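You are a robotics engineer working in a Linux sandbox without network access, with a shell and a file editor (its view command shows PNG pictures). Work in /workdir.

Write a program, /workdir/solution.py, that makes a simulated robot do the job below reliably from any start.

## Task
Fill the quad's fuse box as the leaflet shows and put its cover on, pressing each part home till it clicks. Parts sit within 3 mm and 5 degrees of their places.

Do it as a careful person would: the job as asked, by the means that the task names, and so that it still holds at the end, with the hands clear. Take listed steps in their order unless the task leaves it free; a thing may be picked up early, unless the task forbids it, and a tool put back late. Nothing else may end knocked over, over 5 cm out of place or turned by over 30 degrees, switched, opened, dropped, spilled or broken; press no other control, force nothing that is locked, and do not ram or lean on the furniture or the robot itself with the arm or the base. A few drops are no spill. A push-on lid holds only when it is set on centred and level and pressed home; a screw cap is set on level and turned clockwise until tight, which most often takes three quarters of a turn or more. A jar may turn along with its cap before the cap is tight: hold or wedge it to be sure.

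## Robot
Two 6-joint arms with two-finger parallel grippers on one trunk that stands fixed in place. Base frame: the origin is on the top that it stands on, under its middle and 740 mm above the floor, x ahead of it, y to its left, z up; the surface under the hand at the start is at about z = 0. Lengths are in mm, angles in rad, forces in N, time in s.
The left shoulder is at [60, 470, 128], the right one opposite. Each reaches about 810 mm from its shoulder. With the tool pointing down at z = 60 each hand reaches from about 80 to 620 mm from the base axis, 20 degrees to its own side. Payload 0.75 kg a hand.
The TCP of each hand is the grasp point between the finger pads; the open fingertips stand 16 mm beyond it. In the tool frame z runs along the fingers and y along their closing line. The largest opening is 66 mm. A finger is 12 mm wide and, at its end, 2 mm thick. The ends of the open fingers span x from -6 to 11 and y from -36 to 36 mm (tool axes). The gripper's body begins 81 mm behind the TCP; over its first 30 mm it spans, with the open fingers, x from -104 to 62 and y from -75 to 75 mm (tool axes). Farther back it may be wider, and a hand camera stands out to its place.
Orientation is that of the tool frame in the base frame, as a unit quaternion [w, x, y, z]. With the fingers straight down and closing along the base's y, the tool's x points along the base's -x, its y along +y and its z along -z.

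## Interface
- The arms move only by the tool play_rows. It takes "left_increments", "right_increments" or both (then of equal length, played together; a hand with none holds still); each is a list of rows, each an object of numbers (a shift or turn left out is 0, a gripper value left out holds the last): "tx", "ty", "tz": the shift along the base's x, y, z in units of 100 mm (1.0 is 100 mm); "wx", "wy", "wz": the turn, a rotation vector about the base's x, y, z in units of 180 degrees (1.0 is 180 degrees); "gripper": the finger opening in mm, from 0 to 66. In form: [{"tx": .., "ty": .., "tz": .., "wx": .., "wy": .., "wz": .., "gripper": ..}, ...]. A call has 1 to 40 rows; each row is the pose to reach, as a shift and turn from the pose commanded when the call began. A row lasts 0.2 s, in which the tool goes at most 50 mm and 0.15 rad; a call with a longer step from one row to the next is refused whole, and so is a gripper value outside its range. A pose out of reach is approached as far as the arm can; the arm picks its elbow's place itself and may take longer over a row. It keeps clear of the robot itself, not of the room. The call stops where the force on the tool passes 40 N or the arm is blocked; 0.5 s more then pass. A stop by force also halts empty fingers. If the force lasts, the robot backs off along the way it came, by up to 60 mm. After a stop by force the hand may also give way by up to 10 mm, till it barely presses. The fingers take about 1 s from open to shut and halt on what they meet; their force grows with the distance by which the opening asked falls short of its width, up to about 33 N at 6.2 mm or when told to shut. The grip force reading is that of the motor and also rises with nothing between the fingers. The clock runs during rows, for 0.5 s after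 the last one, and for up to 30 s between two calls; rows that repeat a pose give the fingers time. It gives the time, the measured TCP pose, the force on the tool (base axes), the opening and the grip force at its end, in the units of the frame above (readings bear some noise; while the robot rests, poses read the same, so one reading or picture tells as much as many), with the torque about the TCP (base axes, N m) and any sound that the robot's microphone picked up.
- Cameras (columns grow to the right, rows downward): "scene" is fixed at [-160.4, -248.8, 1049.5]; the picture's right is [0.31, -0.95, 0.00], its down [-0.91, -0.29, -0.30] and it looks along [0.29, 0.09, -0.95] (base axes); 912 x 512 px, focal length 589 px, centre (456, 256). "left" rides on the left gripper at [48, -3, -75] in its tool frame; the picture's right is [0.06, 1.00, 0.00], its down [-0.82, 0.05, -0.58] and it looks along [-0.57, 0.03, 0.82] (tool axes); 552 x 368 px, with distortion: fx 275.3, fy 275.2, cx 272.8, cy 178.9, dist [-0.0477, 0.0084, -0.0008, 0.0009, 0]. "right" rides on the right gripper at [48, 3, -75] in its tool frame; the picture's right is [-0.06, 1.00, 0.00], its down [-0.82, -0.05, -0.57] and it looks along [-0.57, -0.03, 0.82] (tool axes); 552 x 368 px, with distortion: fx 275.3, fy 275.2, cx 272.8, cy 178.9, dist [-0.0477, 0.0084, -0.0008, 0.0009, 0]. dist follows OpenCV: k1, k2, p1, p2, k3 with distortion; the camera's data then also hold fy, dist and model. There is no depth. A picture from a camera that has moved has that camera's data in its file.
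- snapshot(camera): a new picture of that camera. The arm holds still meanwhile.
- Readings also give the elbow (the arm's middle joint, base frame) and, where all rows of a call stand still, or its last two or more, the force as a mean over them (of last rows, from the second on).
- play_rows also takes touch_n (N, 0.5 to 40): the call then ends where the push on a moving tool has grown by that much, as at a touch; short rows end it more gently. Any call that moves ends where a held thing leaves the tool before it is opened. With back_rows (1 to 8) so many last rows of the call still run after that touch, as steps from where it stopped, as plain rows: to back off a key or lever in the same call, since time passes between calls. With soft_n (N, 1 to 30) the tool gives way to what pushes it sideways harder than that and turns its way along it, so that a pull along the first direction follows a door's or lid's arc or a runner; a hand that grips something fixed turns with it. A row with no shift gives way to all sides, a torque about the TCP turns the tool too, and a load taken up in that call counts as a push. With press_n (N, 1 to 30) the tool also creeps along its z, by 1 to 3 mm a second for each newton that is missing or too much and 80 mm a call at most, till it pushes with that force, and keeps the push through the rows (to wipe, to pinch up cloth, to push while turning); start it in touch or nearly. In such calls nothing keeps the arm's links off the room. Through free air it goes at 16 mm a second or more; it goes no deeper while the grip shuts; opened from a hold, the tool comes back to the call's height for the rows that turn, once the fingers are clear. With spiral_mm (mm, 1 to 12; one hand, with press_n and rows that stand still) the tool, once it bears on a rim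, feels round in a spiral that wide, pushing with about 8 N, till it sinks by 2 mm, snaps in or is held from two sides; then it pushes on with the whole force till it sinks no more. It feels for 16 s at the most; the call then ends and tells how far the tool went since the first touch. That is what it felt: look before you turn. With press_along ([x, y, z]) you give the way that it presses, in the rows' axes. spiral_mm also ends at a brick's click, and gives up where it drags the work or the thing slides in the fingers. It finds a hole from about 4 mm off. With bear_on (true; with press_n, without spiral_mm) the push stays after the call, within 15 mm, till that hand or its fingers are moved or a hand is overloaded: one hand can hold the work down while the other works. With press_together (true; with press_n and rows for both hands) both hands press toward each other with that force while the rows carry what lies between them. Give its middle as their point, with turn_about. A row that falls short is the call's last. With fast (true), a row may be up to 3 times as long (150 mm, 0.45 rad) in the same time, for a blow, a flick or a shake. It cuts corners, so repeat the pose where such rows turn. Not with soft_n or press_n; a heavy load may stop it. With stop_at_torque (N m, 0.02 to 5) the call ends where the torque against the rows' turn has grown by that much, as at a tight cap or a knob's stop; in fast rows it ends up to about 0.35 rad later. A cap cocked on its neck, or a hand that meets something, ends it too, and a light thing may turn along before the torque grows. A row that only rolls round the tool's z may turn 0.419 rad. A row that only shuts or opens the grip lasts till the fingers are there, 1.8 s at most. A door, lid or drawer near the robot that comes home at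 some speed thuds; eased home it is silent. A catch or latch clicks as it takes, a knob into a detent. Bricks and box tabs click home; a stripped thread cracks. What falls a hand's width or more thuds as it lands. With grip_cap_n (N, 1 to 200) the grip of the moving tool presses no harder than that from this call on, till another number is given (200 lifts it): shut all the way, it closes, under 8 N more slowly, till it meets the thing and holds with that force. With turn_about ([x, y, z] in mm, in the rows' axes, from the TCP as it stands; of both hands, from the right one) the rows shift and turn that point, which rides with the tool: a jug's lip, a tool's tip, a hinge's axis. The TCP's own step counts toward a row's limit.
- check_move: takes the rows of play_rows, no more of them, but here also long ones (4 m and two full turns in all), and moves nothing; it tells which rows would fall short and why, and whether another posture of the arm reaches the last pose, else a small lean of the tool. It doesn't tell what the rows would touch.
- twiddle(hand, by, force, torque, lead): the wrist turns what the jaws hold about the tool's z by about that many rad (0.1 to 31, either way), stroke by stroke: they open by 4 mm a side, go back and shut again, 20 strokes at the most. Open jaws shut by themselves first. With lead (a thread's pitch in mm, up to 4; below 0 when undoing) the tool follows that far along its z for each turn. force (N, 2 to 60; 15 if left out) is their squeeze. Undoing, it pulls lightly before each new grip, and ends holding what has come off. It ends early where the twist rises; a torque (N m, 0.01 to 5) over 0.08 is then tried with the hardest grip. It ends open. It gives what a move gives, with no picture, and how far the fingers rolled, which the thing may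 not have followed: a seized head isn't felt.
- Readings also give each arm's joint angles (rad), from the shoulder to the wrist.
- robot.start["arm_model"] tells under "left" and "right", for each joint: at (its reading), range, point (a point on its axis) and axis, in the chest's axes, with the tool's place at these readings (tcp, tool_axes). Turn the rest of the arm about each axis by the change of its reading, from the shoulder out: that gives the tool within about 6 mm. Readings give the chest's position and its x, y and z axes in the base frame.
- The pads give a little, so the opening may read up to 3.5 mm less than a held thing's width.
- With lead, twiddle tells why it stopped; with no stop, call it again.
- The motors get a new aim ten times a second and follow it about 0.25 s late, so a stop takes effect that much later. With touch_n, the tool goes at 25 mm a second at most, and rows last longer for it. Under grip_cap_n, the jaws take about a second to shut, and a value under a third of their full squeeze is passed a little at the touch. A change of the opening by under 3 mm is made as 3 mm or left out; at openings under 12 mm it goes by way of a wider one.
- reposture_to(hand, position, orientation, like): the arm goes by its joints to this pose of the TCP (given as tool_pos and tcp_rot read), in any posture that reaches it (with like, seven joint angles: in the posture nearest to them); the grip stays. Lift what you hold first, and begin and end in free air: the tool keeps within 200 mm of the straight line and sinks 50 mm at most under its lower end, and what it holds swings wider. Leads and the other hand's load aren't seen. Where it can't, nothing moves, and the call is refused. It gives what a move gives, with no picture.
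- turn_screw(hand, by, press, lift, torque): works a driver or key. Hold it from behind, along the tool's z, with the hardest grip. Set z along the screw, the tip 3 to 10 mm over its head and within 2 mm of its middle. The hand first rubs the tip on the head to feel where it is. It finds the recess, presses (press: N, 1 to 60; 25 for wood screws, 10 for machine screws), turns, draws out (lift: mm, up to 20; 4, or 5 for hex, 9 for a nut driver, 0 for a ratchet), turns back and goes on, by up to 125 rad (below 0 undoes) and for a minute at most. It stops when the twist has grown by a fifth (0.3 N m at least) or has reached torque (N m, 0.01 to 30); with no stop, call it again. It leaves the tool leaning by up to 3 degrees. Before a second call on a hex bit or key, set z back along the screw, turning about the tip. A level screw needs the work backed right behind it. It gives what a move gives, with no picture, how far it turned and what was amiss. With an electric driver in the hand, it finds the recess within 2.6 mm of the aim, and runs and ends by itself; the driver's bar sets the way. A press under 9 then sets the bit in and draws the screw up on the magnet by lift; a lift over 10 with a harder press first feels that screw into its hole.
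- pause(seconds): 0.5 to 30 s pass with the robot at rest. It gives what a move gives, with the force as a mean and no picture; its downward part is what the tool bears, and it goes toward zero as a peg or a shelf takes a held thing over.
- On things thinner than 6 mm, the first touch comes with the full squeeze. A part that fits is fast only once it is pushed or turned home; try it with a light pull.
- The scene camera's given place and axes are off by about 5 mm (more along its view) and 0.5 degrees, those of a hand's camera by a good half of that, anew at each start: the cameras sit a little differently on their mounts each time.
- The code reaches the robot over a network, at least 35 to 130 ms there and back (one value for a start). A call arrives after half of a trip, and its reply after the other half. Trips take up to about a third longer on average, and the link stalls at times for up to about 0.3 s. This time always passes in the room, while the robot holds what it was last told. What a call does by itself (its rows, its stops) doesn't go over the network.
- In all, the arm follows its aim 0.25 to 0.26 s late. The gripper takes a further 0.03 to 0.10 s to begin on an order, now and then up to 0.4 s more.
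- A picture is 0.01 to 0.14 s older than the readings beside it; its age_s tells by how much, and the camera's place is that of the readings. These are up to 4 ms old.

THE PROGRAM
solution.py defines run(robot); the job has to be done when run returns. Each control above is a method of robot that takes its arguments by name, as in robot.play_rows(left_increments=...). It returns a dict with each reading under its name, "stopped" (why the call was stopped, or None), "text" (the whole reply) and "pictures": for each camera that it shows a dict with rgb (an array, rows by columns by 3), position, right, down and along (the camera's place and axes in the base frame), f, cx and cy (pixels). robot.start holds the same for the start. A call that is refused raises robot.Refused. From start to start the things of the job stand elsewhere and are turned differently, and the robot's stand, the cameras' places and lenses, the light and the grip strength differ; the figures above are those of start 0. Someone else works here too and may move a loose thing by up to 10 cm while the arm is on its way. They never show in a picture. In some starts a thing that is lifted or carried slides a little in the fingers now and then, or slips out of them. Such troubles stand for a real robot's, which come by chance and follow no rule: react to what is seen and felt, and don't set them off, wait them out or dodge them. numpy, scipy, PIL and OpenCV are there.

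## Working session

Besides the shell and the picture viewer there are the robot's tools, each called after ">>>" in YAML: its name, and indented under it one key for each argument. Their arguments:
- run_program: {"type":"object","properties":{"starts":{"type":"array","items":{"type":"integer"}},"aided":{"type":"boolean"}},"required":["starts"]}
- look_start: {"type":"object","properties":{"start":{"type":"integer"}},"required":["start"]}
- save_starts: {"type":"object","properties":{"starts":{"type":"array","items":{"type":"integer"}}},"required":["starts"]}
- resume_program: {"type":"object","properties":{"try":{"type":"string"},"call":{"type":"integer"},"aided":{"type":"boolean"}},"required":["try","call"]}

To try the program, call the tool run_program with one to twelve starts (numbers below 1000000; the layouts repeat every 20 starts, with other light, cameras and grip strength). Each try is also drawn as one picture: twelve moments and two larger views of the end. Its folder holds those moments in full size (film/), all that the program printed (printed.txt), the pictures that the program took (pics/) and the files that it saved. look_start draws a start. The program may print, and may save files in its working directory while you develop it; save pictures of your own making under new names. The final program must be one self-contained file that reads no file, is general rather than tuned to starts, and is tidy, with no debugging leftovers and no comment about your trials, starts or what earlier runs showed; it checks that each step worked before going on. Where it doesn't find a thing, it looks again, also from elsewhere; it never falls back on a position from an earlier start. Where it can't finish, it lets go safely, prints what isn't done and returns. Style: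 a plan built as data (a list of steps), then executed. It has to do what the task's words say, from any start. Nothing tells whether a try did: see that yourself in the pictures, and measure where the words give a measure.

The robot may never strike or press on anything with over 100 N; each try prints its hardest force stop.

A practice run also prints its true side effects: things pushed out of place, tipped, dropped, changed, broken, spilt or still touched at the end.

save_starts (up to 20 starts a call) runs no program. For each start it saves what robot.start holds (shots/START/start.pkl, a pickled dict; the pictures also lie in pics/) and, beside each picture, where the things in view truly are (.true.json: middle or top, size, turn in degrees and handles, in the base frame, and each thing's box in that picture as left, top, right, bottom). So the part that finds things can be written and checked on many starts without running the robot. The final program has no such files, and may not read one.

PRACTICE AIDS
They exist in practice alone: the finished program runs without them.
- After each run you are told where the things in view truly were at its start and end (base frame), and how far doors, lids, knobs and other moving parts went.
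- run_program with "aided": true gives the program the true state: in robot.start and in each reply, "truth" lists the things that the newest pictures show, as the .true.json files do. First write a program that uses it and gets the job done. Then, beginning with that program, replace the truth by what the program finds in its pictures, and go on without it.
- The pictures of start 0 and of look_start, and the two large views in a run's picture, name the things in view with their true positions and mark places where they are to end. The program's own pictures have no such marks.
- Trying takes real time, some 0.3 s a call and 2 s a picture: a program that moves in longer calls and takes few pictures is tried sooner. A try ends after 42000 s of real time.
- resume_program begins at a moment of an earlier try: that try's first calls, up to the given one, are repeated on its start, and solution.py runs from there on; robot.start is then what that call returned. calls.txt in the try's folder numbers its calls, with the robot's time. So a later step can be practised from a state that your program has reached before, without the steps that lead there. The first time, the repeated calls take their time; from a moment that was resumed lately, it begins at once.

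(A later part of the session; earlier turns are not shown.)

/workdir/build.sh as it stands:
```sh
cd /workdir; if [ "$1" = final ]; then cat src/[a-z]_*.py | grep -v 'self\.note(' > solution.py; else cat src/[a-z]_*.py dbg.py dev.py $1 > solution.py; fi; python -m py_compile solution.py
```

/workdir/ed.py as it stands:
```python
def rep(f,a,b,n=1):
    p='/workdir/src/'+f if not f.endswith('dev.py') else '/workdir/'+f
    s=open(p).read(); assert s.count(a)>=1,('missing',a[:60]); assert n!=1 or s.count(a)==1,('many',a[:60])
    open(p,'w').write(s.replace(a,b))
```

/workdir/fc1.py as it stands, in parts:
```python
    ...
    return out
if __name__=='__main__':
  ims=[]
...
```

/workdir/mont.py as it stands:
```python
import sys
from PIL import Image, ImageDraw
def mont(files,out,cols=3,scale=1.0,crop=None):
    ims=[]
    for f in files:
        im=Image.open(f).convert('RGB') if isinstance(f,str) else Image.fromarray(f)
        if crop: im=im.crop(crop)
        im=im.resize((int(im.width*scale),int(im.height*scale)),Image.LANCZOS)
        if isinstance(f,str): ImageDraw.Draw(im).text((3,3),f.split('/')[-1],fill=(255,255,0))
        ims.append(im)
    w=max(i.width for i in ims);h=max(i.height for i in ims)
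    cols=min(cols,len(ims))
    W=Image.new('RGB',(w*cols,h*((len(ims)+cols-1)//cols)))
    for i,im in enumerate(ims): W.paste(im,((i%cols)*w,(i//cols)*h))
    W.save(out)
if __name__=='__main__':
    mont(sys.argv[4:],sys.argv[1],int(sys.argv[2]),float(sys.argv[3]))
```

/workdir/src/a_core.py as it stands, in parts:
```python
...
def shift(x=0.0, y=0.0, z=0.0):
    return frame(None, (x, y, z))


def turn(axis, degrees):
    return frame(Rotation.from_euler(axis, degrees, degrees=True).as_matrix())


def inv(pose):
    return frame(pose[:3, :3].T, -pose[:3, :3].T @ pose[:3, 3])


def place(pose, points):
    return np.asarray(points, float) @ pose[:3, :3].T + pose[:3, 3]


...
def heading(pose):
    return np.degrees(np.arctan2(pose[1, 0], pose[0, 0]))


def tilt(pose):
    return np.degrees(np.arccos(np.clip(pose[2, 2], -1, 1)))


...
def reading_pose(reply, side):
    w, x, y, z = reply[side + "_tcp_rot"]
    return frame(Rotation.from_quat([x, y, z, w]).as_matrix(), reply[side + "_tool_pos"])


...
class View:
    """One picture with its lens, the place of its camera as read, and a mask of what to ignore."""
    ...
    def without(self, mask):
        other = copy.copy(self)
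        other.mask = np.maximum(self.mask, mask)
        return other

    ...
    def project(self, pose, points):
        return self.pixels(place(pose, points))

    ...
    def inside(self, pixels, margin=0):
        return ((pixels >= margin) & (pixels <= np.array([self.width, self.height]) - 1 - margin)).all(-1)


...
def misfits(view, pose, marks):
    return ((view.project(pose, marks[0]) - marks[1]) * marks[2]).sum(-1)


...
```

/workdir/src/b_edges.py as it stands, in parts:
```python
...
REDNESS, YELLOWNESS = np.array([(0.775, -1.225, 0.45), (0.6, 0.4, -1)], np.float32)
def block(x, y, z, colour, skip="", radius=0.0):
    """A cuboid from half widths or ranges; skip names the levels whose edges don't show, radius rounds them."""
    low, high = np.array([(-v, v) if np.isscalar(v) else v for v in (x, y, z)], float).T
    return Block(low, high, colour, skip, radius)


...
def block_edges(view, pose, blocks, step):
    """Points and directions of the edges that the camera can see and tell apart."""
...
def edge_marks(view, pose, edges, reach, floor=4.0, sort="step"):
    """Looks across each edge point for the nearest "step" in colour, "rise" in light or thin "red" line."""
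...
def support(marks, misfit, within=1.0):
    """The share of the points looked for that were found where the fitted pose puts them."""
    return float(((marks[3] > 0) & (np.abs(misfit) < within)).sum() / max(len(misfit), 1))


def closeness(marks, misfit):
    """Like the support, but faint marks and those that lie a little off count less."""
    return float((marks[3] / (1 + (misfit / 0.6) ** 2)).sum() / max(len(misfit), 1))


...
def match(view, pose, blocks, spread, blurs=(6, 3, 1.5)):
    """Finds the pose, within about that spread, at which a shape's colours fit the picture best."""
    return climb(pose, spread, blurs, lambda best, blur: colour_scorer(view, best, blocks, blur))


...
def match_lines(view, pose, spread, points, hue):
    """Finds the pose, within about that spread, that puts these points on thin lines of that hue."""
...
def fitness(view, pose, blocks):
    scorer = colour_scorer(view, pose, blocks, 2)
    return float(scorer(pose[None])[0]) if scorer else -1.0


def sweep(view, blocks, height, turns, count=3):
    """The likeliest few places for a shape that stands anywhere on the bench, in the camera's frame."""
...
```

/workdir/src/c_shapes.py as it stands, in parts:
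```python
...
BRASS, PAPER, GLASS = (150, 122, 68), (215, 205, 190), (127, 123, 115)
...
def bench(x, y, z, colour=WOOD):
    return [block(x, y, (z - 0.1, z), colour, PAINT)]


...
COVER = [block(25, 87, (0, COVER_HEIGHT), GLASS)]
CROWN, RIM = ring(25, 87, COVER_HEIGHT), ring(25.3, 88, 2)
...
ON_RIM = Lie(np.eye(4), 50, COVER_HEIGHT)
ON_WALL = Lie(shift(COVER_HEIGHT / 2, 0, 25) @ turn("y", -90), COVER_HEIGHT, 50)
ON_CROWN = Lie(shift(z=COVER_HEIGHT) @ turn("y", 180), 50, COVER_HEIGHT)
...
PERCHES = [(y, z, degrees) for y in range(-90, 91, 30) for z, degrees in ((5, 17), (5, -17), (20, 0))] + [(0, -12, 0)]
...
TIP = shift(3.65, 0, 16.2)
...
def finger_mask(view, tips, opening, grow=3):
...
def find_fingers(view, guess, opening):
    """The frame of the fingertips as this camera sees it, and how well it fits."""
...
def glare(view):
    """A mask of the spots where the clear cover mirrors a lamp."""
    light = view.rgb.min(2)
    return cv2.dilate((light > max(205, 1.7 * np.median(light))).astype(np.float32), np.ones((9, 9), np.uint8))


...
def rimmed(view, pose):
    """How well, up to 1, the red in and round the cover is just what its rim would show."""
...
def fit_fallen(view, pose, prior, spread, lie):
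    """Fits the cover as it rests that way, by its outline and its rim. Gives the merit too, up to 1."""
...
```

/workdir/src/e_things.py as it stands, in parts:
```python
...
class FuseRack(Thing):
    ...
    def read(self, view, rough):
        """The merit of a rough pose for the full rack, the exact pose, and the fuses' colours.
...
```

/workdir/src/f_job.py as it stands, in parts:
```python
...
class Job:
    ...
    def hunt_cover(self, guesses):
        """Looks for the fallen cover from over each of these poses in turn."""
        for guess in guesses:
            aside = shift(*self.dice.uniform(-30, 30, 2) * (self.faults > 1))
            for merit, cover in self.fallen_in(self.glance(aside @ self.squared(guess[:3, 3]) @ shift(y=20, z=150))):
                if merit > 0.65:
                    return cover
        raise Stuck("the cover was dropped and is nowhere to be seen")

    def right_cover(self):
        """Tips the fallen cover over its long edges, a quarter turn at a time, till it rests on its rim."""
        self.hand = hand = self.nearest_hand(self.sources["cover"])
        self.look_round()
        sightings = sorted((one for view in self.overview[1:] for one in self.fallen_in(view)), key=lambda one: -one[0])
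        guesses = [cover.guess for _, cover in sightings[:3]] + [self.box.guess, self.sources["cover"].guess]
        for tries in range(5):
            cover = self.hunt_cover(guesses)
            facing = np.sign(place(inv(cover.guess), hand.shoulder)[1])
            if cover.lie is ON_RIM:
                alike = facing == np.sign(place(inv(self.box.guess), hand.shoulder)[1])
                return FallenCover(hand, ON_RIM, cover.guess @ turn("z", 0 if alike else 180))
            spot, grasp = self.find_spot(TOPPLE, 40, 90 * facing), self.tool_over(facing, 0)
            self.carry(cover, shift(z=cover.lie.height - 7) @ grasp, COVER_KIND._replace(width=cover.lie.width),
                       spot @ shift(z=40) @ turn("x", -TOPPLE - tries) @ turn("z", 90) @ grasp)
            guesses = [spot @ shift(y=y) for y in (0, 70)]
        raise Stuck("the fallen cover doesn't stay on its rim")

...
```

View /tmp/m.png

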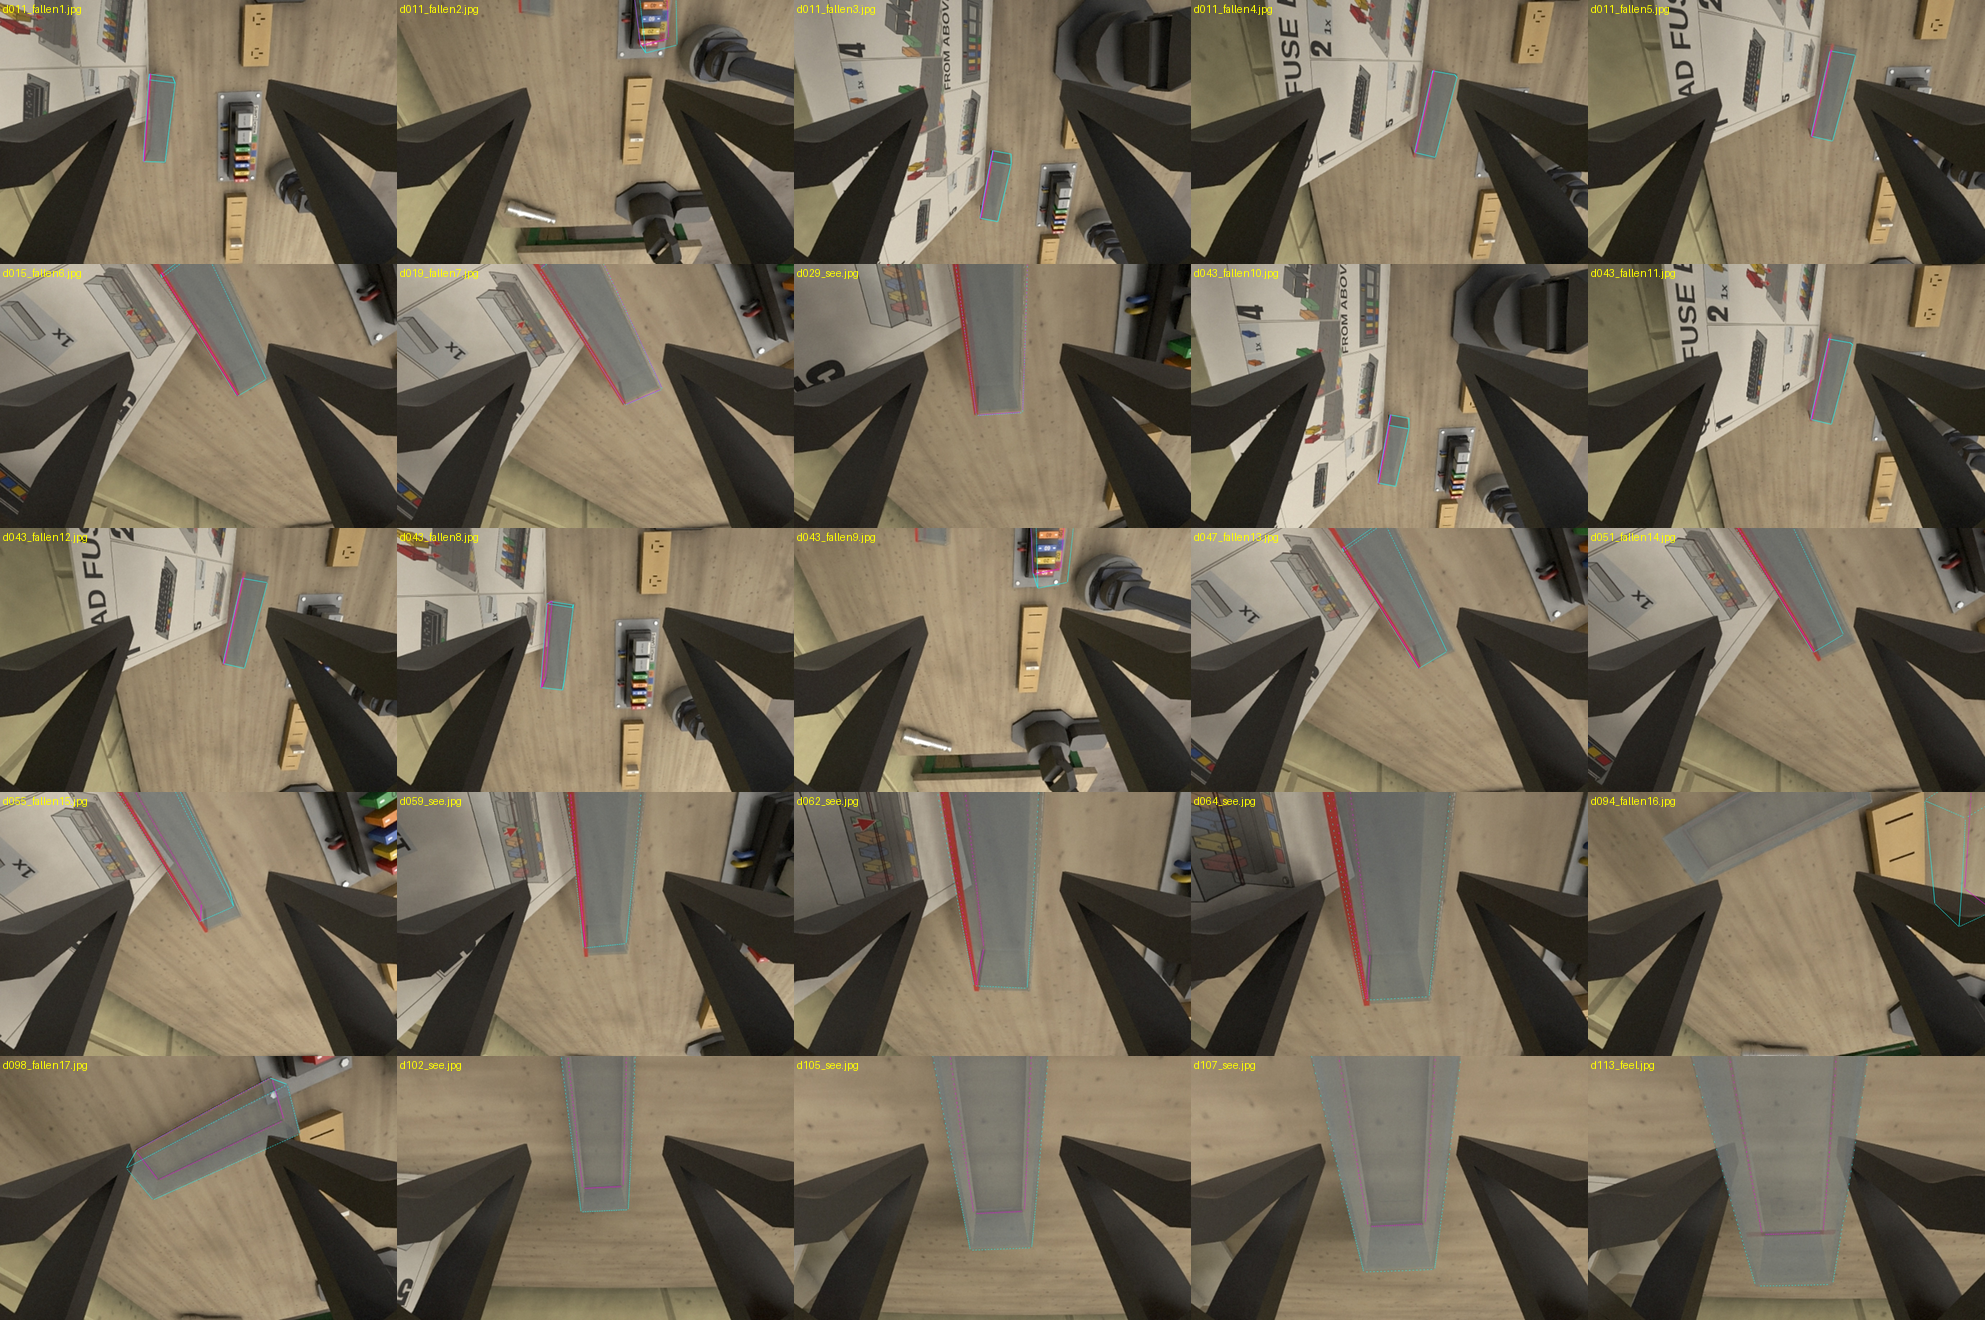

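```bash
cd /workdir && cat > /tmp/e.py <<'E'
from ed import rep
rep('f_job.py','@ shift(y=20, z=150))):','@ shift(y=100, z=170))):')
rep('f_job.py','for y in (0, 70)]','for y in (45, 0, 90)]')
E
PYTHONPATH=. python /tmp/e.py; sh build.sh t_res3.py
```

```text
(no output)
```

>>> resume_program:
  try: "042_start1149"
  call: 444
  aided: true

```text
start 1149: the program ran to its end; ended at 1168 s after 218 calls; force stops 0; side effects: none; picture: runs/050_start1149/film.png
truly, at the start (base frame, mm): yellow maxi fuse middle [128.0, 100.0, 23.0], turned -90.0 degrees; green maxi fuse middle [128.0, 220.0, 23.0], turned -90.0 degrees; orange maxi fuse middle [128.0, 60.0, 23.0], turned -90.0 degrees; red maxi fuse middle [128.0, 140.0, 23.0], turned -90.0 degrees; blue maxi fuse middle [128.0, 260.0, 23.0], turned -90.0 degrees; cube relay middle [103.0, -281.0, 26.0], turned -90.0 degrees; cube relay middle [103.0, -339.0, 26.0], turned -90.0 degrees; clear fuse cover middle [238.0, -345.0, 23.0], turned -110.0 degrees; fuse box leaflet middle [440.0, -320.0, 133.0], turned -85.0 degrees; white maxi fuse middle [128.0, 180.0, 23.0], turned -90.0 degrees; flashlight middle [438.0, 485.0, 22.0], turned -35.0 degrees
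truly, at the end (base frame, mm): 
20 FAULT the fallen cover isn't where it was seen
43 FAULT the fallen cover isn't where it was seen
66 FAULT the fallen cover isn't where it was seen
89 FAULT the fallen cover isn't where it was seen
112 FAULT the fallen cover isn't where it was seen
145 FAULT the fingers didn't close on it
169 FAULT the fallen cover isn't where it was seen
191 FAULT the fallen cover isn't where it was seen
214 FAULT the fallen cover isn't where it was seen
RESULT the fallen cover isn't where it was seen
[] 218 cpu 212
```

>>> resume_program:
  try: "041_start1145"
  call: 429
  aided: true

```text
start 1145: the program ran to its end; ended at 781 s after 75 calls; force stops 0; side effects: none; picture: runs/051_start1145/film.png
truly, at the start (base frame, mm): yellow maxi fuse middle [228.0, 100.0, 23.0], turned -90.0 degrees; green maxi fuse middle [228.0, 220.0, 23.0], turned -90.0 degrees; orange maxi fuse middle [228.0, 60.0, 23.0], turned -90.0 degrees; red maxi fuse middle [228.0, 140.0, 23.0], turned -90.0 degrees; blue maxi fuse middle [228.0, 260.0, 23.0], turned -90.0 degrees; cube relay middle [203.0, -281.0, 26.0], turned -90.0 degrees; cube relay middle [203.0, -339.0, 26.0], turned -90.0 degrees; clear fuse cover middle [274.0, -357.0, 23.0], turned -98.0 degrees; white maxi fuse middle [228.0, 180.0, 23.0], turned -90.0 degrees; fuse box leaflet middle [502.0, -354.0, 133.0], turned -79.0 degrees
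truly, at the end (base frame, mm): yellow maxi fuse middle [228.0, -47.0, 38.0], turned -90.0 degrees; green maxi fuse middle [229.0, -101.0, 38.0], turned -90.0 degrees; orange maxi fuse middle [227.0, -83.0, 38.0], turned -90.0 degrees; red maxi fuse middle [228.0, -29.0, 38.0], turned -90.0 degrees; blue maxi fuse middle [229.0, -65.0, 38.0], turned -90.0 degrees; cube relay middle [228.0, -129.0, 40.0], turned -91.0 degrees; cube relay middle [228.0, -163.0, 40.0], turned -90.0 degrees; clear fuse cover middle [228.0, -100.0, 40.0], turned -90.0 degrees; fuse box leaflet middle [502.0, -354.0, 133.0], turned -79.0 degrees; white maxi fuse middle [228.0, 180.0, 23.0], turned -90.0 degrees; flashlight middle [538.0, 485.0, 22.0], turned -35.0 degrees
RESULT None
[([228.0, -100.0, 40.0], 0, -90.0)] 75 cpu 30
```

>>> resume_program:
  try: "048_start1153"
  call: 478
  aided: true

```text
start 1153: the program ran to its end; ended at 1277 s after 302 calls; force stops 0; side effects: none; picture: runs/052_start1153/film.png
truly, at the start (base frame, mm): yellow maxi fuse middle [128.0, 100.0, 23.0], turned -90.0 degrees; green maxi fuse middle [128.0, 220.0, 23.0], turned -90.0 degrees; orange maxi fuse middle [128.0, 60.0, 23.0], turned -90.0 degrees; red maxi fuse middle [128.0, 140.0, 23.0], turned -90.0 degrees; blue maxi fuse middle [128.0, 260.0, 23.0], turned -90.0 degrees; cube relay middle [103.0, -281.0, 26.0], turned -90.0 degrees; cube relay middle [103.0, -339.0, 26.0], turned -90.0 degrees; clear fuse cover middle [200.0, -328.0, 23.0], turned -98.0 degrees; fuse box leaflet middle [378.0, -307.0, 133.0], turned -81.0 degrees; white maxi fuse middle [128.0, 180.0, 23.0], turned -90.0 degrees; flashlight middle [438.0, 485.0, 22.0], turned -35.0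 degrees
truly, at the end (base frame, mm): yellow maxi fuse middle [129.0, -47.0, 38.0], turned -90.0 degrees; green maxi fuse middle [128.0, -101.0, 38.0], turned -90.0 degrees; orange maxi fuse middle [128.0, -83.0, 37.0], turned -90.0 degrees; red maxi fuse middle [128.0, -29.0, 38.0], turned -90.0 degrees; blue maxi fuse middle [128.0, -65.0, 39.0], turned -90.0 degrees; cube relay middle [128.0, -129.0, 41.0], turned -90.0 degrees; cube relay middle [128.0, -163.0, 40.0], turned -90.0 degrees; clear fuse cover middle [232.0, -176.0, 23.0], turned -81.0 degrees; fuse box leaflet middle [378.0, -307.0, 133.0], turned -82.0 degrees; flashlight middle [438.0, 485.0, 22.0], turned -35.0 degrees; white maxi fuse middle [128.0, 180.0, 23.0], turned -90.0 degrees
29 FAULT the fallen cover isn't where it was seen
62 FAULT the fallen cover isn't where it was seen
97 FAULT the fallen cover isn't where it was seen
132 FAULT the fallen cover isn't where it was seen
164 FAULT the fallen cover isn't where it was seen
198 FAULT the fallen cover isn't where it was seen
232 FAULT the fallen cover isn't where it was seen
265 FAULT the fallen cover isn't where it was seen
298 FAULT the fallen cover isn't where it was seen
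RESULT the fallen cover isn't where it was seen
[([232.0, -176.0, 23.0], 180, -81.0)] 302 cpu 214
```

```bash
cd /workdir && grep -v '^[0-9]* sink' runs/050_start1149/notes.txt | cut -c1-130 | head -12;  grep -v '^[0-9]* sink' runs/050_start1149/notes.txt | cut -c1-130 | grep -E '^1[2-4][0-9] '; grep -v '^[0-9]* sink' runs/051_start1145/notes.txt | cut -c1-130 | head -14;  grep -v '^[0-9]* sink' runs/052_start1153/notes.txt | cut -c1-130 | head -12; python mont.py /tmp/m.png 4 .42 $(ls runs/050_start1149/d*.jpg | sed -n '6,7p') $(ls runs/050_start1149/d1[34]*.jpg | head -4) $(ls runs/052_start1153/d*.jpg | sed -n '6,7p') $(ls runs/051_start1145/d*.jpg | sed -n '6,9p')
```

```text
10 SHORT an: row 3 (row 3: joint 5 at its end (1 is at the shoulder); short by 12.0 mm and 0.017 rad)
11 fallen 0.85 CROWN [ 291. -148. 9.] -15 4 [([274.0, -177.0, 23.0], 180, -105.0)]
11 fallen 0.45 CROWN [ 64. 281. 15.] 6 5 [([274.0, -177.0, 23.0], 180, -105.0)]
11 fallen 0.82 CROWN [ 297. -178. -1.] -14 5 [([274.0, -177.0, 23.0], 180, -105.0)]
11 fallen 0.79 CROWN [ 295. -158. -7.] -15 4 [([274.0, -177.0, 23.0], 180, -105.0)]
11 fallen 0.83 CROWN [ 296. -158. -4.] -15 4 [([274.0, -177.0, 23.0], 180, -105.0)]
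15 fallen 0.87 CROWN [ 283. -157. 7.] -15 3 [([274.0, -177.0, 23.0], 180, -105.0)]
17 colours spot 64 [242. 55.] -174 0.143 758
20 see fallen cover m -0.40 w 4 sl 0/0 [-1.6 -1.7 -3.1 0.7 -0.9 0.2]
20 see fallen cover m -0.40 w 18 sl 0/0 [-1.6 -1.7 -3.1 0.7 -1. 0.2]
20 fault the fallen cover isn't where it was seen
33 SHORT an: row 3 (row 3: joint 5 at its end (1 is at the shoulder); short by 12.0 mm and 0.017 rad)
125 SHORT an: row 3 (row 3: joint 5 at its end (1 is at the shoulder); short by 12.0 mm and 0.017 rad)
126 fallen 0.85 CROWN [ 290. -148. 9.] -15 3 [([274.0, -177.0, 23.0], 180, -105.0)]
126 fallen 0.48 RIM [143. -88. 60.] 0 4 [([274.0, -177.0, 23.0], 180, -105.0)]
126 fallen 0.82 CROWN [ 297. -176. -3.] -15 5 [([274.0, -177.0, 23.0], 180, -105.0)]
126 fallen 0.81 CROWN [ 296. -160. -5.] -15 5 [([274.0, -177.0, 23.0], 180, -105.0)]
126 fallen 0.83 CROWN [ 293. -157. -4.] -15 1 [([274.0, -177.0, 23.0], 180, -105.0)]
130 fallen 0.69 WALL [ 300. -158. -0.] -16 15 [([274.0, -177.0, 23.0], 180, -105.0)]
132 colours spot 64 [242. 55.] -174 0.125 760
135 see fallen cover m 0.32 w 4 sl 0/0 [-5.5 1.3 -3.5 -2. -4.7 0. ]
138 see fallen cover m 0.30 w 4 sl 0/0 [ 5.2 8.5 -1.7 -2.5 -10.2 -1.7]
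141 see fallen cover m -0.10 w 4 sl 0/0 [ 0.6 -2.7 0.5 1.1 -0.8 0.7]
141 see fallen cover m 0.03 w 18 sl 0/0 [ 2.7 -5.7 -1.6 -1.2 -1.5 -5.5]
145 fault the fingers didn't close on it
10 SHORT an: row 3 (row 3: joint 5 at its end (1 is at the shoulder); short by 13.0 mm and 0.017 rad)
11 fallen 0.73 WALL [ 240. -151. -2.] 176 5 [([234.0, -132.0, 62.0], 18, -91.0)]
11 fallen 0.39 WALL [247. 96. 2.] -1 10 [([234.0, -132.0, 62.0], 18, -91.0)]
11 fallen 0.63 RIM [221. -61. 34.] -1 31 [([234.0, -132.0, 62.0], 18, -91.0)]
11 fallen 0.73 RIM [ 235. -105. 38.] 4 20 [([234.0, -132.0, 62.0], 18, -91.0)]
11 fallen 0.65 RIM [ 229. -143. 34.] -2 18 [([234.0, -132.0, 62.0], 18, -91.0)]
15 fallen 0.74 RIM [ 242. -147. 31.] -1 15 [([234.0, -132.0, 62.0], 18, -91.0)]
19 see fallen cover m 0.22 w 4 sl 0/0 [-11.8 4.7 -2.1 -0.9 2.4 0.8]
22 see fallen cover m 0.27 w 4 sl 0/0 [1.3 3.8 1.7 0.6 0.1 0.3]
24 see fallen cover m 0.23 w 4 sl 0/0 [-0. 1.6 1.3 -0.1 -0. 0.1]
30 feel cover s 0.89 [ 0.3 -0.3 -0.1 2.9 -0.7 0.4] 49.1
30 lifted [ 15.2 -48.4] h 79.9 [12.7 12.6 -0.5] [-1. 0. -4.] ([246.0, -141.0, 122.0], 20, -92.0)
34 feel cover s 1.02 S [ 0.3 -0.1 -0. 2.9 -0.6 0.4] 49.1
34 see fuse box m 1.82 w 18 sl 0/0 [ 7.3 -21.6 2.6 -5.3 1.6 -0.5]
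10 SHORT an: row 3 (row 3: joint 5 at its end (1 is at the shoulder); short by 12.0 mm and 0.017 rad)
11 fallen 0.82 CROWN [ 238. -178. -6.] 14 1 [([232.0, -176.0, 23.0], 180, -81.0)]
11 fallen 0.46 RIM [ 150. -107. 22.] 18 22 [([232.0, -176.0, 23.0], 180, -81.0)]
11 fallen 0.67 RIM [ 92. -87. 35.] 12 31 [([232.0, -176.0, 23.0], 180, -81.0)]
11 fallen 0.32 RIM [ 49. -306. 5.] 8 9 [([232.0, -176.0, 23.0], 180, -81.0)]
11 fallen 0.28 RIM [117. -83. 44.] -3 19 [([232.0, -176.0, 23.0], 180, -81.0)]
15 fallen 0.90 CROWN [ 236. -176. -3.] 15 3 [([232.0, -176.0, 23.0], 180, -81.0)]
26 colours spot 64 [165. 55.] -166 0.189 761
29 see fallen cover m -0.40 w 4 sl 0/0 [-0.8 -3.1 -1. -0. 0.5 1.2]
29 see fallen cover m -0.40 w 18 sl 0/0 [ 5. -3.3 -1.2 0.7 0.4 0.6]
29 fault the fallen cover isn't where it was seen
42 SHORT an: row 3 (row 3: joint 5 at its end (1 is at the shoulder); short by 12.0 mm and 0.017 rad)
```

View /tmp/m.png

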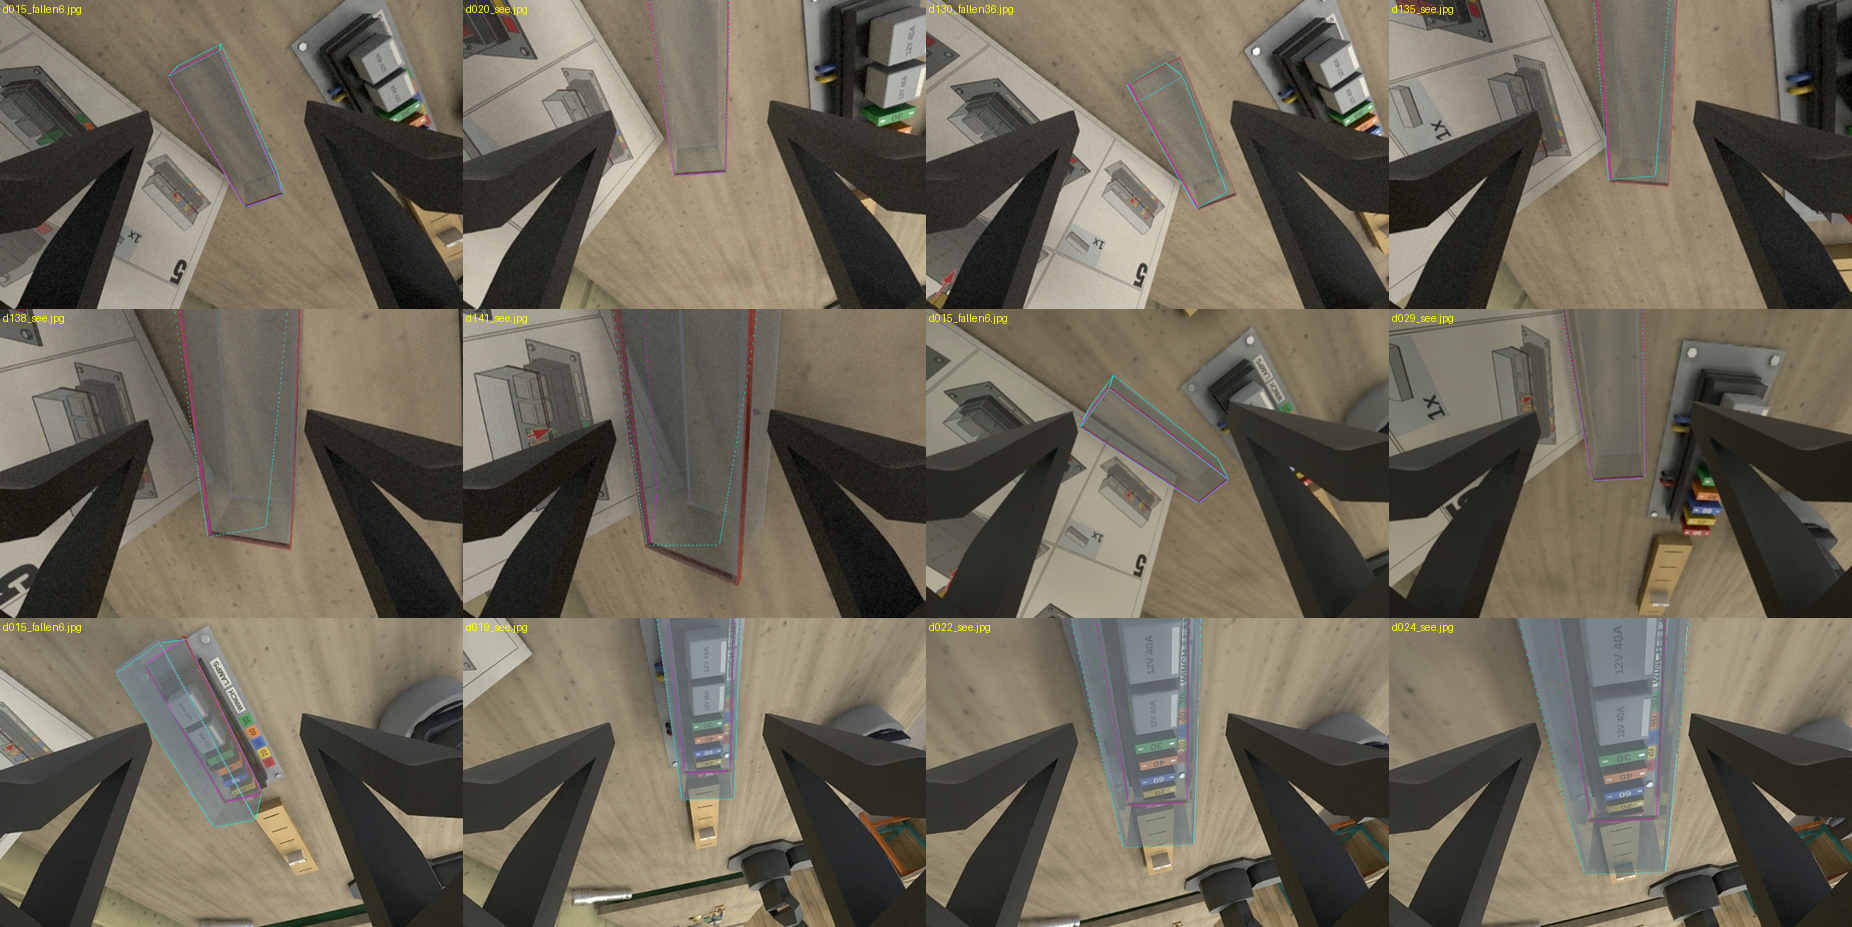

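```bash
cd /workdir && cat > fc4.py <<'E'
exec(open('fc1.py').read().split("LIES =")[0])
import os
OFF={5:(100,0),11:(150,-50),12:(150,-50),14:(150,-50),16:(150,-50)}
def gather(pat):
    out=[]
    for d in sorted(glob.glob(pat)):
        start,log=pickle.load(open(d+'/log.pkl','rb'))
        n=int(d.split('start')[1]); o=OFF.get(n%20,(0,0))
        v=View(start['pictures']['right']); tips=find_fingers(v,inv(v.pose)@reading_pose(start,'right')@TIP,66)[0]
        fs={int(os.path.basename(f)[1:4]):os.path.basename(f)[5:8] for f in glob.glob(d+'/d*.jpg')}
        last=None;seen=[]
        for i,(nm,k,r) in enumerate(log,1):
            if nm=='play_rows' and 'right_opening' in r: op=r['right_opening']
            if nm!='snapshot' or k['camera']!='right' or op<60: continue
            v=View(r['pictures']['right']); v=v.without(finger_mask(v,tips,66))
            tr=[(t['centre'],t['tilt'],t['yaw']) for t in r['truth'] if 'cover' in t['name']]
            if sum(np.linalg.norm(v.pose-s)<6 for s in seen)>1: continue
            seen.append(v.pose)
            out.append((d[5:8]+f':{i}',v,shift(131+o[0],-97+o[1],33),tr,'far' if v.pose[2,3]>340 else 'near' if fs.get(i)=='fal' else 'close'))
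    return out
def name(lie): return 'RIM' if lie is ON_RIM else 'WALL' if lie is ON_WALL else 'CROWN'
def right(v,lie,p,tr):
    if not tr or lie is None: return False
    c,t,yaw=tr[0]; W=v.pose@p
    return name(lie)==('RIM' if t<45 else 'WALL' if t<135 else 'CROWN') and np.linalg.norm(W[:2,3]-c[:2])<45 and abs((heading(W)-yaw-90+90)%180-90)<10
if __name__=='__main__':
    D=gather('runs/049_*')+gather('runs/05[0-2]_*')
    from collections import Counter
    print(Counter(d[4] for d in D))
    pickle.dump([(a,b.__dict__,c,d,e) for a,b,c,d,e in D],open('/tmp/fallen.pkl','wb'))
E
python fc4.py
cat > fc5.py <<'E'
exec(open('fc4.py').read().split("if __name__")[0])
def load():
    out=[]
    for a,b,c,d,e in pickle.load(open('/tmp/fallen.pkl','rb')):
        v=View.__new__(View); v.__dict__=b; out.append((a,v,c,d,e))
    return out
def feats(view,pose,lie):
    view,pose=view.without(glare(view)),pose@lie.frame
    sets=[edge_marks(view,pose,block_edges(view,pose,[COVER[0]._replace(skip="foot")],3),2.5,1.8),edge_marks(view,pose,RIM,2.5,0.6,"red")]
    o,r=(misfits(view,pose,m) for m in sets)
    return [support(sets[0],o),closeness(sets[0],o/1.5),closeness(sets[1],r/1.5),rimmed(view,pose),fitness(view,pose@inv(lie.frame),[block(lie.width/2,87,(0,lie.height),GLASS)]+bench(40,102,0)),len(o),len(r)]
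def job(x):
    d,view,box,tr,kind=x; box=inv(view.pose)@box
    shape=COVER+bench(40,102,0); out=[]
    starts=[(box@shift(y=y,z=z)@turn("x",g),ON_RIM) for y,z,g in PERCHES]
    starts=[s for s in starts if view.inside(view.project(s[0],(0,0,0)))]
    for rough in sweep(view,shape,0,range(-90,90,10)):
        rough=match(view,rough,shape,(6,6,6,.04,.04,.08),(5,2.5))[0]
        for z in (-14,0,14):
            r=inv(view.pose)@shift(*(z*(view.pose[:3,3]-(view.pose@rough)[:3,3])/view.pose[2,3]))@view.pose@rough
            starts+=[(r,ON_RIM),(r,ON_CROWN),(r,ON_WALL),(r@turn("z",180),ON_WALL)]
    for k,(rough,lie) in enumerate(starts):
        r2=match_lines(view,rough,(6,15,6,.04,.04,.06),place(lie.frame,RIM[0]),REDNESS)
        p,m=fit_fallen(view,r2,r2,(4,8,8,.04,.1,.04),lie); W=view.pose@p
        out.append((name(lie),right(view,lie,p,tr),feats(view,p,lie),W,(inv(box)@p)[:3,3],len(starts)-k))
    return d,kind,tr,out
if __name__=='__main__':
    from multiprocessing import Pool
    cv2.setNumThreads(1)
    D=[x for x in load() if x[4]!='close']
    with Pool(2) as P: R=P.map(job,D)
    pickle.dump(R,open('/tmp/fc5.pkl','wb'))
E
time OMP_NUM_THREADS=1 python fc5.py
```

```text
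Counter({'far': 40, 'near': 26, 'close': 20})
real	6m2.012s
user	11m5.046s
sys	0m0.908s
```

```bash
cd /workdir && cat > fc6.py <<'E'
exec(open('fc5.py').read().split("def job")[0])
R=pickle.load(open('/tmp/fc5.pkl','rb'))
def merit(c):
    nm,ok,f,W,b,k=c
    perched=nm=='RIM' and (np.abs(b[:2])<(40,140)).all() and b[2]>-20
    m=((f[0]*f[5]+8)/(f[5]+10)+f[2]+2*f[3])/4*min(1,np.sqrt(f[6]/100))
    return m-(0 if perched else max(0,abs(W[2,3])-12)/120+max(0,tilt(W)-8)/100)
for d,kind,tr,out in R:
    good=[c for c in out if c[1]]; bad=[c for c in out if not c[1]]
    s=f'{d:8}{kind:5}'
    for grp in (good,bad):
        if grp:
            c=max(grp,key=merit); s+=f' | {c[0]:5} {merit(c):.2f} {np.round(c[2][:5],2)} {c[2][5]:3} {c[2][6]:3} z{c[3][2,3]:4.0f} t{tilt(c[3]):3.0f}'
        else: s+=' | '+' '*57
    if good or kind=='near' or merit(c)>.55: print(s)
E
python fc6.py
```

```text
049:3   far   | WALL  0.87 [0.87 0.7  1.   0.94 0.31] 102 125 z   0 t 14 | CROWN 0.67 [0.95 0.84 0.6  0.58 0.45]  73 160 z  -9 t  6
049:7   far   | WALL  0.90 [0.96 0.88 0.94 0.86 0.42] 102 137 z -11 t  5 | CROWN 0.59 [0.92 0.84 0.6  0.52 0.39]  79 160 z -18 t  5
049:9   far   | WALL  0.76 [ 0.65  0.51  1.    0.84 -0.25] 102 128 z   7 t 15 | WALL  0.69 [ 0.66  0.5   0.99  0.88 -0.26] 159 114 z -32 t  4
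049:11  far   | WALL  0.73 [0.9  0.79 1.   0.82 0.41]  87 114 z -27 t 11 | CROWN 0.65 [0.91 0.84 0.72 0.49 0.44]  57 160 z -11 t  7
049:15  near  | WALL  0.92 [0.89 0.85 1.   0.93 0.21]  47 126 z  -9 t  9 | CROWN 0.72 [0.   0.   0.82 0.64 0.31]   0 103 z -12 t  3
049:19  near  | WALL  0.71 [0.49 0.26 1.   0.91 0.16]  70 137 z -21 t 13 | CROWN 0.69 [0.   0.   0.62 0.68 0.31]   0 118 z   5 t  4
049:35  far   | WALL  0.86 [0.8  0.72 0.99 0.94 0.31] 102 125 z   0 t 14 | CROWN 0.59 [0.6  0.45 0.65 0.6  0.25]  81 160 z  12 t 10
049:39  far   | WALL  0.90 [0.97 0.89 0.93 0.86 0.41] 102 137 z -10 t  5 | CROWN 0.61 [0.88 0.78 0.73 0.45 0.43]  88 160 z -14 t  2
049:41  far   | WALL  0.71 [0.84 0.76 0.99 0.84 0.47]  87 114 z -27 t 13 | WALL  0.75 [ 0.67  0.51  0.99  0.89 -0.24] 144 114 z -26 t  3
049:43  far   | WALL  0.74 [0.79 0.68 0.98 0.84 0.47]  87 114 z -22 t 12 | CROWN 0.61 [0.88 0.82 0.61 0.5  0.44]  57 160 z   4 t  9
049:47  near  | WALL  0.76 [0.5  0.3  1.   0.88 0.15]  50 111 z -13 t 13 | CROWN 0.69 [0.   0.   0.8  0.58 0.32]   0 127 z -12 t  3
049:51  near  | WALL  0.84 [0.85 0.83 1.   0.95 0.19]  59 130 z -20 t 11 | CROWN 0.67 [0.   0.   0.77 0.56 0.35]   0 111 z -12 t  1
049:55  near  | WALL  0.85 [0.87 0.7  0.78 0.88 0.16]  86 110 z -10 t  2 | CROWN 0.70 [0.   0.   0.75 0.61 0.36]   0 125 z  -8 t  4
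049:94  near  |                                                           | WALL  0.37 [0.   0.   0.22 0.36 0.27]   0  71 z  -3 t  8
049:98  near  | RIM   0.85 [0.94 0.84 0.98 0.74 0.62] 145 160 z   2 t  0 | RIM   0.67 [0.77 0.67 0.69 0.61 0.59] 125 127 z   2 t  1
050:3   far   | CROWN 0.85 [0.96 0.91 0.96 0.75 0.57]  73 160 z   9 t  4 | WALL  0.67 [0.65 0.47 0.98 0.55 0.41] 102 119 z   3 t 10
050:7   far   | CROWN 0.83 [0.94 0.81 0.89 0.76 0.39]  87 160 z -13 t  5 | RIM   0.64 [0.67 0.46 0.9  0.73 0.14] 104 160 z  27 t  5
050:9   far   | CROWN 0.86 [0.84 0.74 0.98 0.8  0.41]  57 129 z  -3 t  4 | WALL  0.73 [0.85 0.85 0.99 0.65 0.34]  62 114 z  -4 t 13
050:11  far   | CROWN 0.84 [0.86 0.72 0.97 0.77 0.44]  57 115 z  -4 t  4 | WALL  0.74 [0.87 0.83 0.99 0.67 0.35]  47 114 z  -7 t 13
050:15  near  | CROWN 0.87 [0.88 0.75 0.98 0.82 0.42]  99 160 z   7 t  3 | WALL  0.64 [0.72 0.47 0.99 0.42 0.49] 106 137 z  -3 t  7
050:26  far   | CROWN 0.84 [0.9  0.84 0.95 0.76 0.59]  73 160 z   4 t  5 | WALL  0.68 [0.7  0.48 0.98 0.56 0.38] 102 114 z  -0 t 10
050:30  far   | CROWN 0.81 [0.82 0.63 0.97 0.73 0.35]  91 160 z  -1 t  6 | RIM   0.61 [0.71 0.5  0.95 0.72 0.06] 170 160 z  32 t  3
050:32  far   | CROWN 0.82 [0.82 0.66 0.96 0.75 0.41]  57 129 z  -8 t  4 | WALL  0.74 [0.93 0.89 0.99 0.63 0.34]  60 114 z  -5 t 13
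050:34  far   | CROWN 0.86 [0.88 0.75 0.98 0.8  0.41]  57 111 z  -5 t  5 | WALL  0.74 [0.82 0.79 0.99 0.67 0.29]  44 114 z  -1 t 13
050:38  near  | CROWN 0.88 [0.86 0.8  0.98 0.83 0.46]  96 160 z   7 t  4 | WALL  0.65 [0.73 0.51 0.99 0.44 0.47] 110 137 z  -3 t  6
050:61  near  | CROWN 0.89 [0.98 0.94 0.97 0.82 0.55]  90 160 z   5 t  3 | WALL  0.65 [0.76 0.47 0.99 0.57 0.32] 102 137 z  -9 t 16
050:84  near  | CROWN 0.88 [0.84 0.84 0.98 0.84 0.44]  96 160 z   6 t  4 | WALL  0.66 [0.78 0.52 0.99 0.43 0.55] 102 137 z  -1 t  6
050:107 near  | CROWN 0.90 [0.99 0.88 0.93 0.86 0.52]  72 160 z   5 t  8 | WALL  0.64 [0.69 0.45 1.   0.44 0.55] 102 137 z  -9 t  8
050:130 near  | CROWN 0.83 [0.62 0.53 0.98 0.83 0.54]  21 160 z   7 t  4 | WALL  0.64 [0.75 0.46 0.99 0.53 0.24] 118 156 z   0 t 14
050:163 near  |                                                           | CROWN 0.86 [0.89 0.85 0.94 0.82 0.52]  98 160 z   8 t  2
050:179 far   |                                                           | CROWN 0.81 [0.93 0.8  0.94 0.7  0.23]  89 160 z  -2 t  5
050:187 near  |                                                           | CROWN 0.88 [0.92 0.84 0.97 0.83 0.52]  95 160 z   7 t  3
050:201 far   |                                                           | CROWN 0.81 [0.81 0.68 0.94 0.74 0.34]  88 160 z  -8 t  2
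050:209 near  |                                                           | CROWN 0.89 [0.99 0.94 0.98 0.81 0.53]  93 160 z   7 t  3
051:3   far   | RIM   0.60 [ 0.86  0.68  0.64  0.46 -0.06] 130 160 z  10 t  9 | WALL  0.73 [0.92 0.83 0.9  0.55 0.17]  87 114 z  -2 t  5
051:5   far   | RIM   0.31 [ 0.82  0.63  0.31  0.15 -0.1 ]  72  76 z  59 t  3 | WALL  0.37 [ 0.54  0.56  0.31  0.33 -0.39] 102 114 z   2 t 10
051:7   far   | RIM   0.50 [0.78 0.68 0.44 0.39 0.29]  92 144 z  24 t 15 | RIM   0.49 [ 0.73  0.54  0.42  0.41 -0.13] 112 119 z  48 t  4
051:9   far   | RIM   0.63 [ 0.73  0.56  0.9   0.65 -0.05]  71  73 z  35 t 22 | CROWN 0.33 [0.79 0.66 0.21 0.21 0.11]  87 114 z   2 t 11
051:11  far   | RIM   0.57 [0.91 0.85 0.82 0.44 0.29]  55  77 z  34 t 18 | RIM   0.35 [ 0.71  0.57  0.26  0.21 -0.07] 118 140 z  -3 t  4
051:15  near  | RIM   0.74 [0.94 0.87 0.68 0.67 0.44] 172 160 z  31 t 15 | RIM   0.56 [0.45 0.32 0.59 0.59 0.32] 146 136 z  23 t  4
052:3   far   | CROWN 0.82 [0.85 0.8  0.98 0.73 0.64]  73 160 z  -6 t  1 | WALL  0.67 [0.95 0.91 0.99 0.38 0.68]  87 114 z -10 t  3
052:7   far   | CROWN 0.74 [0.44 0.54 0.98 0.7  0.4 ]  16 160 z -11 t  3 | RIM   0.58 [0.62 0.49 0.96 0.66 0.05] 165 160 z  29 t  3
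052:15  near  | CROWN 0.90 [0.87 0.78 0.95 0.89 0.39] 111 160 z  -3 t  3 | WALL  0.64 [0.77 0.72 0.99 0.64 0.25] 102 137 z  -6 t 20
052:35  far   | CROWN 0.81 [0.78 0.77 0.99 0.74 0.66]  73 160 z  -5 t  2 | WALL  0.69 [0.99 0.94 0.99 0.4  0.67]  87 114 z  -7 t  3
052:39  far   | CROWN 0.74 [0.44 0.56 0.98 0.71 0.4 ]  16 160 z -11 t  3 | WALL  0.59 [0.8  0.62 0.99 0.45 0.21]  90 106 z -11 t 16
052:43  far   | CROWN 0.69 [1.   0.93 0.94 0.55 0.29]  49  84 z   0 t  3 | RIM   0.50 [0.4  0.33 0.95 0.62 0.14]  73  87 z  24 t  9
052:47  near  | CROWN 0.90 [0.87 0.79 0.95 0.9  0.44] 111 160 z  -3 t  3 | WALL  0.63 [0.76 0.69 0.98 0.62 0.2 ] 102 137 z   7 t 20
052:80  near  | CROWN 0.92 [0.93 0.87 0.99 0.89 0.42]  72 160 z  -4 t  3 | WALL  0.70 [0.91 0.8  0.99 0.59 0.39]  86 131 z  11 t 15
052:115 near  | CROWN 0.91 [0.9  0.81 0.98 0.88 0.46] 106 160 z  -5 t  3 | WALL  0.67 [0.84 0.83 1.   0.63 0.38]  87 137 z  -3 t 18
052:150 near  | CROWN 0.92 [0.96 0.87 0.99 0.88 0.45]  76 156 z  -4 t  3 | WALL  0.68 [0.86 0.83 1.   0.65 0.31]  84 137 z  -3 t 19
052:182 near  | CROWN 0.93 [0.95 0.85 0.97 0.9  0.35]  95 147 z  -5 t  3 | WALL  0.63 [0.77 0.66 1.   0.56 0.16] 103  99 z   7 t 17
052:216 near  | CROWN 0.91 [0.93 0.85 0.96 0.89 0.34]  90 143 z  -5 t  3 | WALL  0.62 [0.7  0.64 1.   0.56 0.27] 100  99 z  -3 t 16
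052:250 near  | CROWN 0.91 [0.92 0.83 0.96 0.89 0.38] 105 158 z  -4 t  3 | WALL  0.62 [0.68 0.63 1.   0.6  0.17] 102 118 z   7 t 18
052:283 near  | CROWN 0.92 [0.94 0.85 0.94 0.9  0.42]  87 152 z  -4 t  3 | WALL  0.67 [0.74 0.7  1.   0.59 0.37]  98 113 z   1 t 15
```

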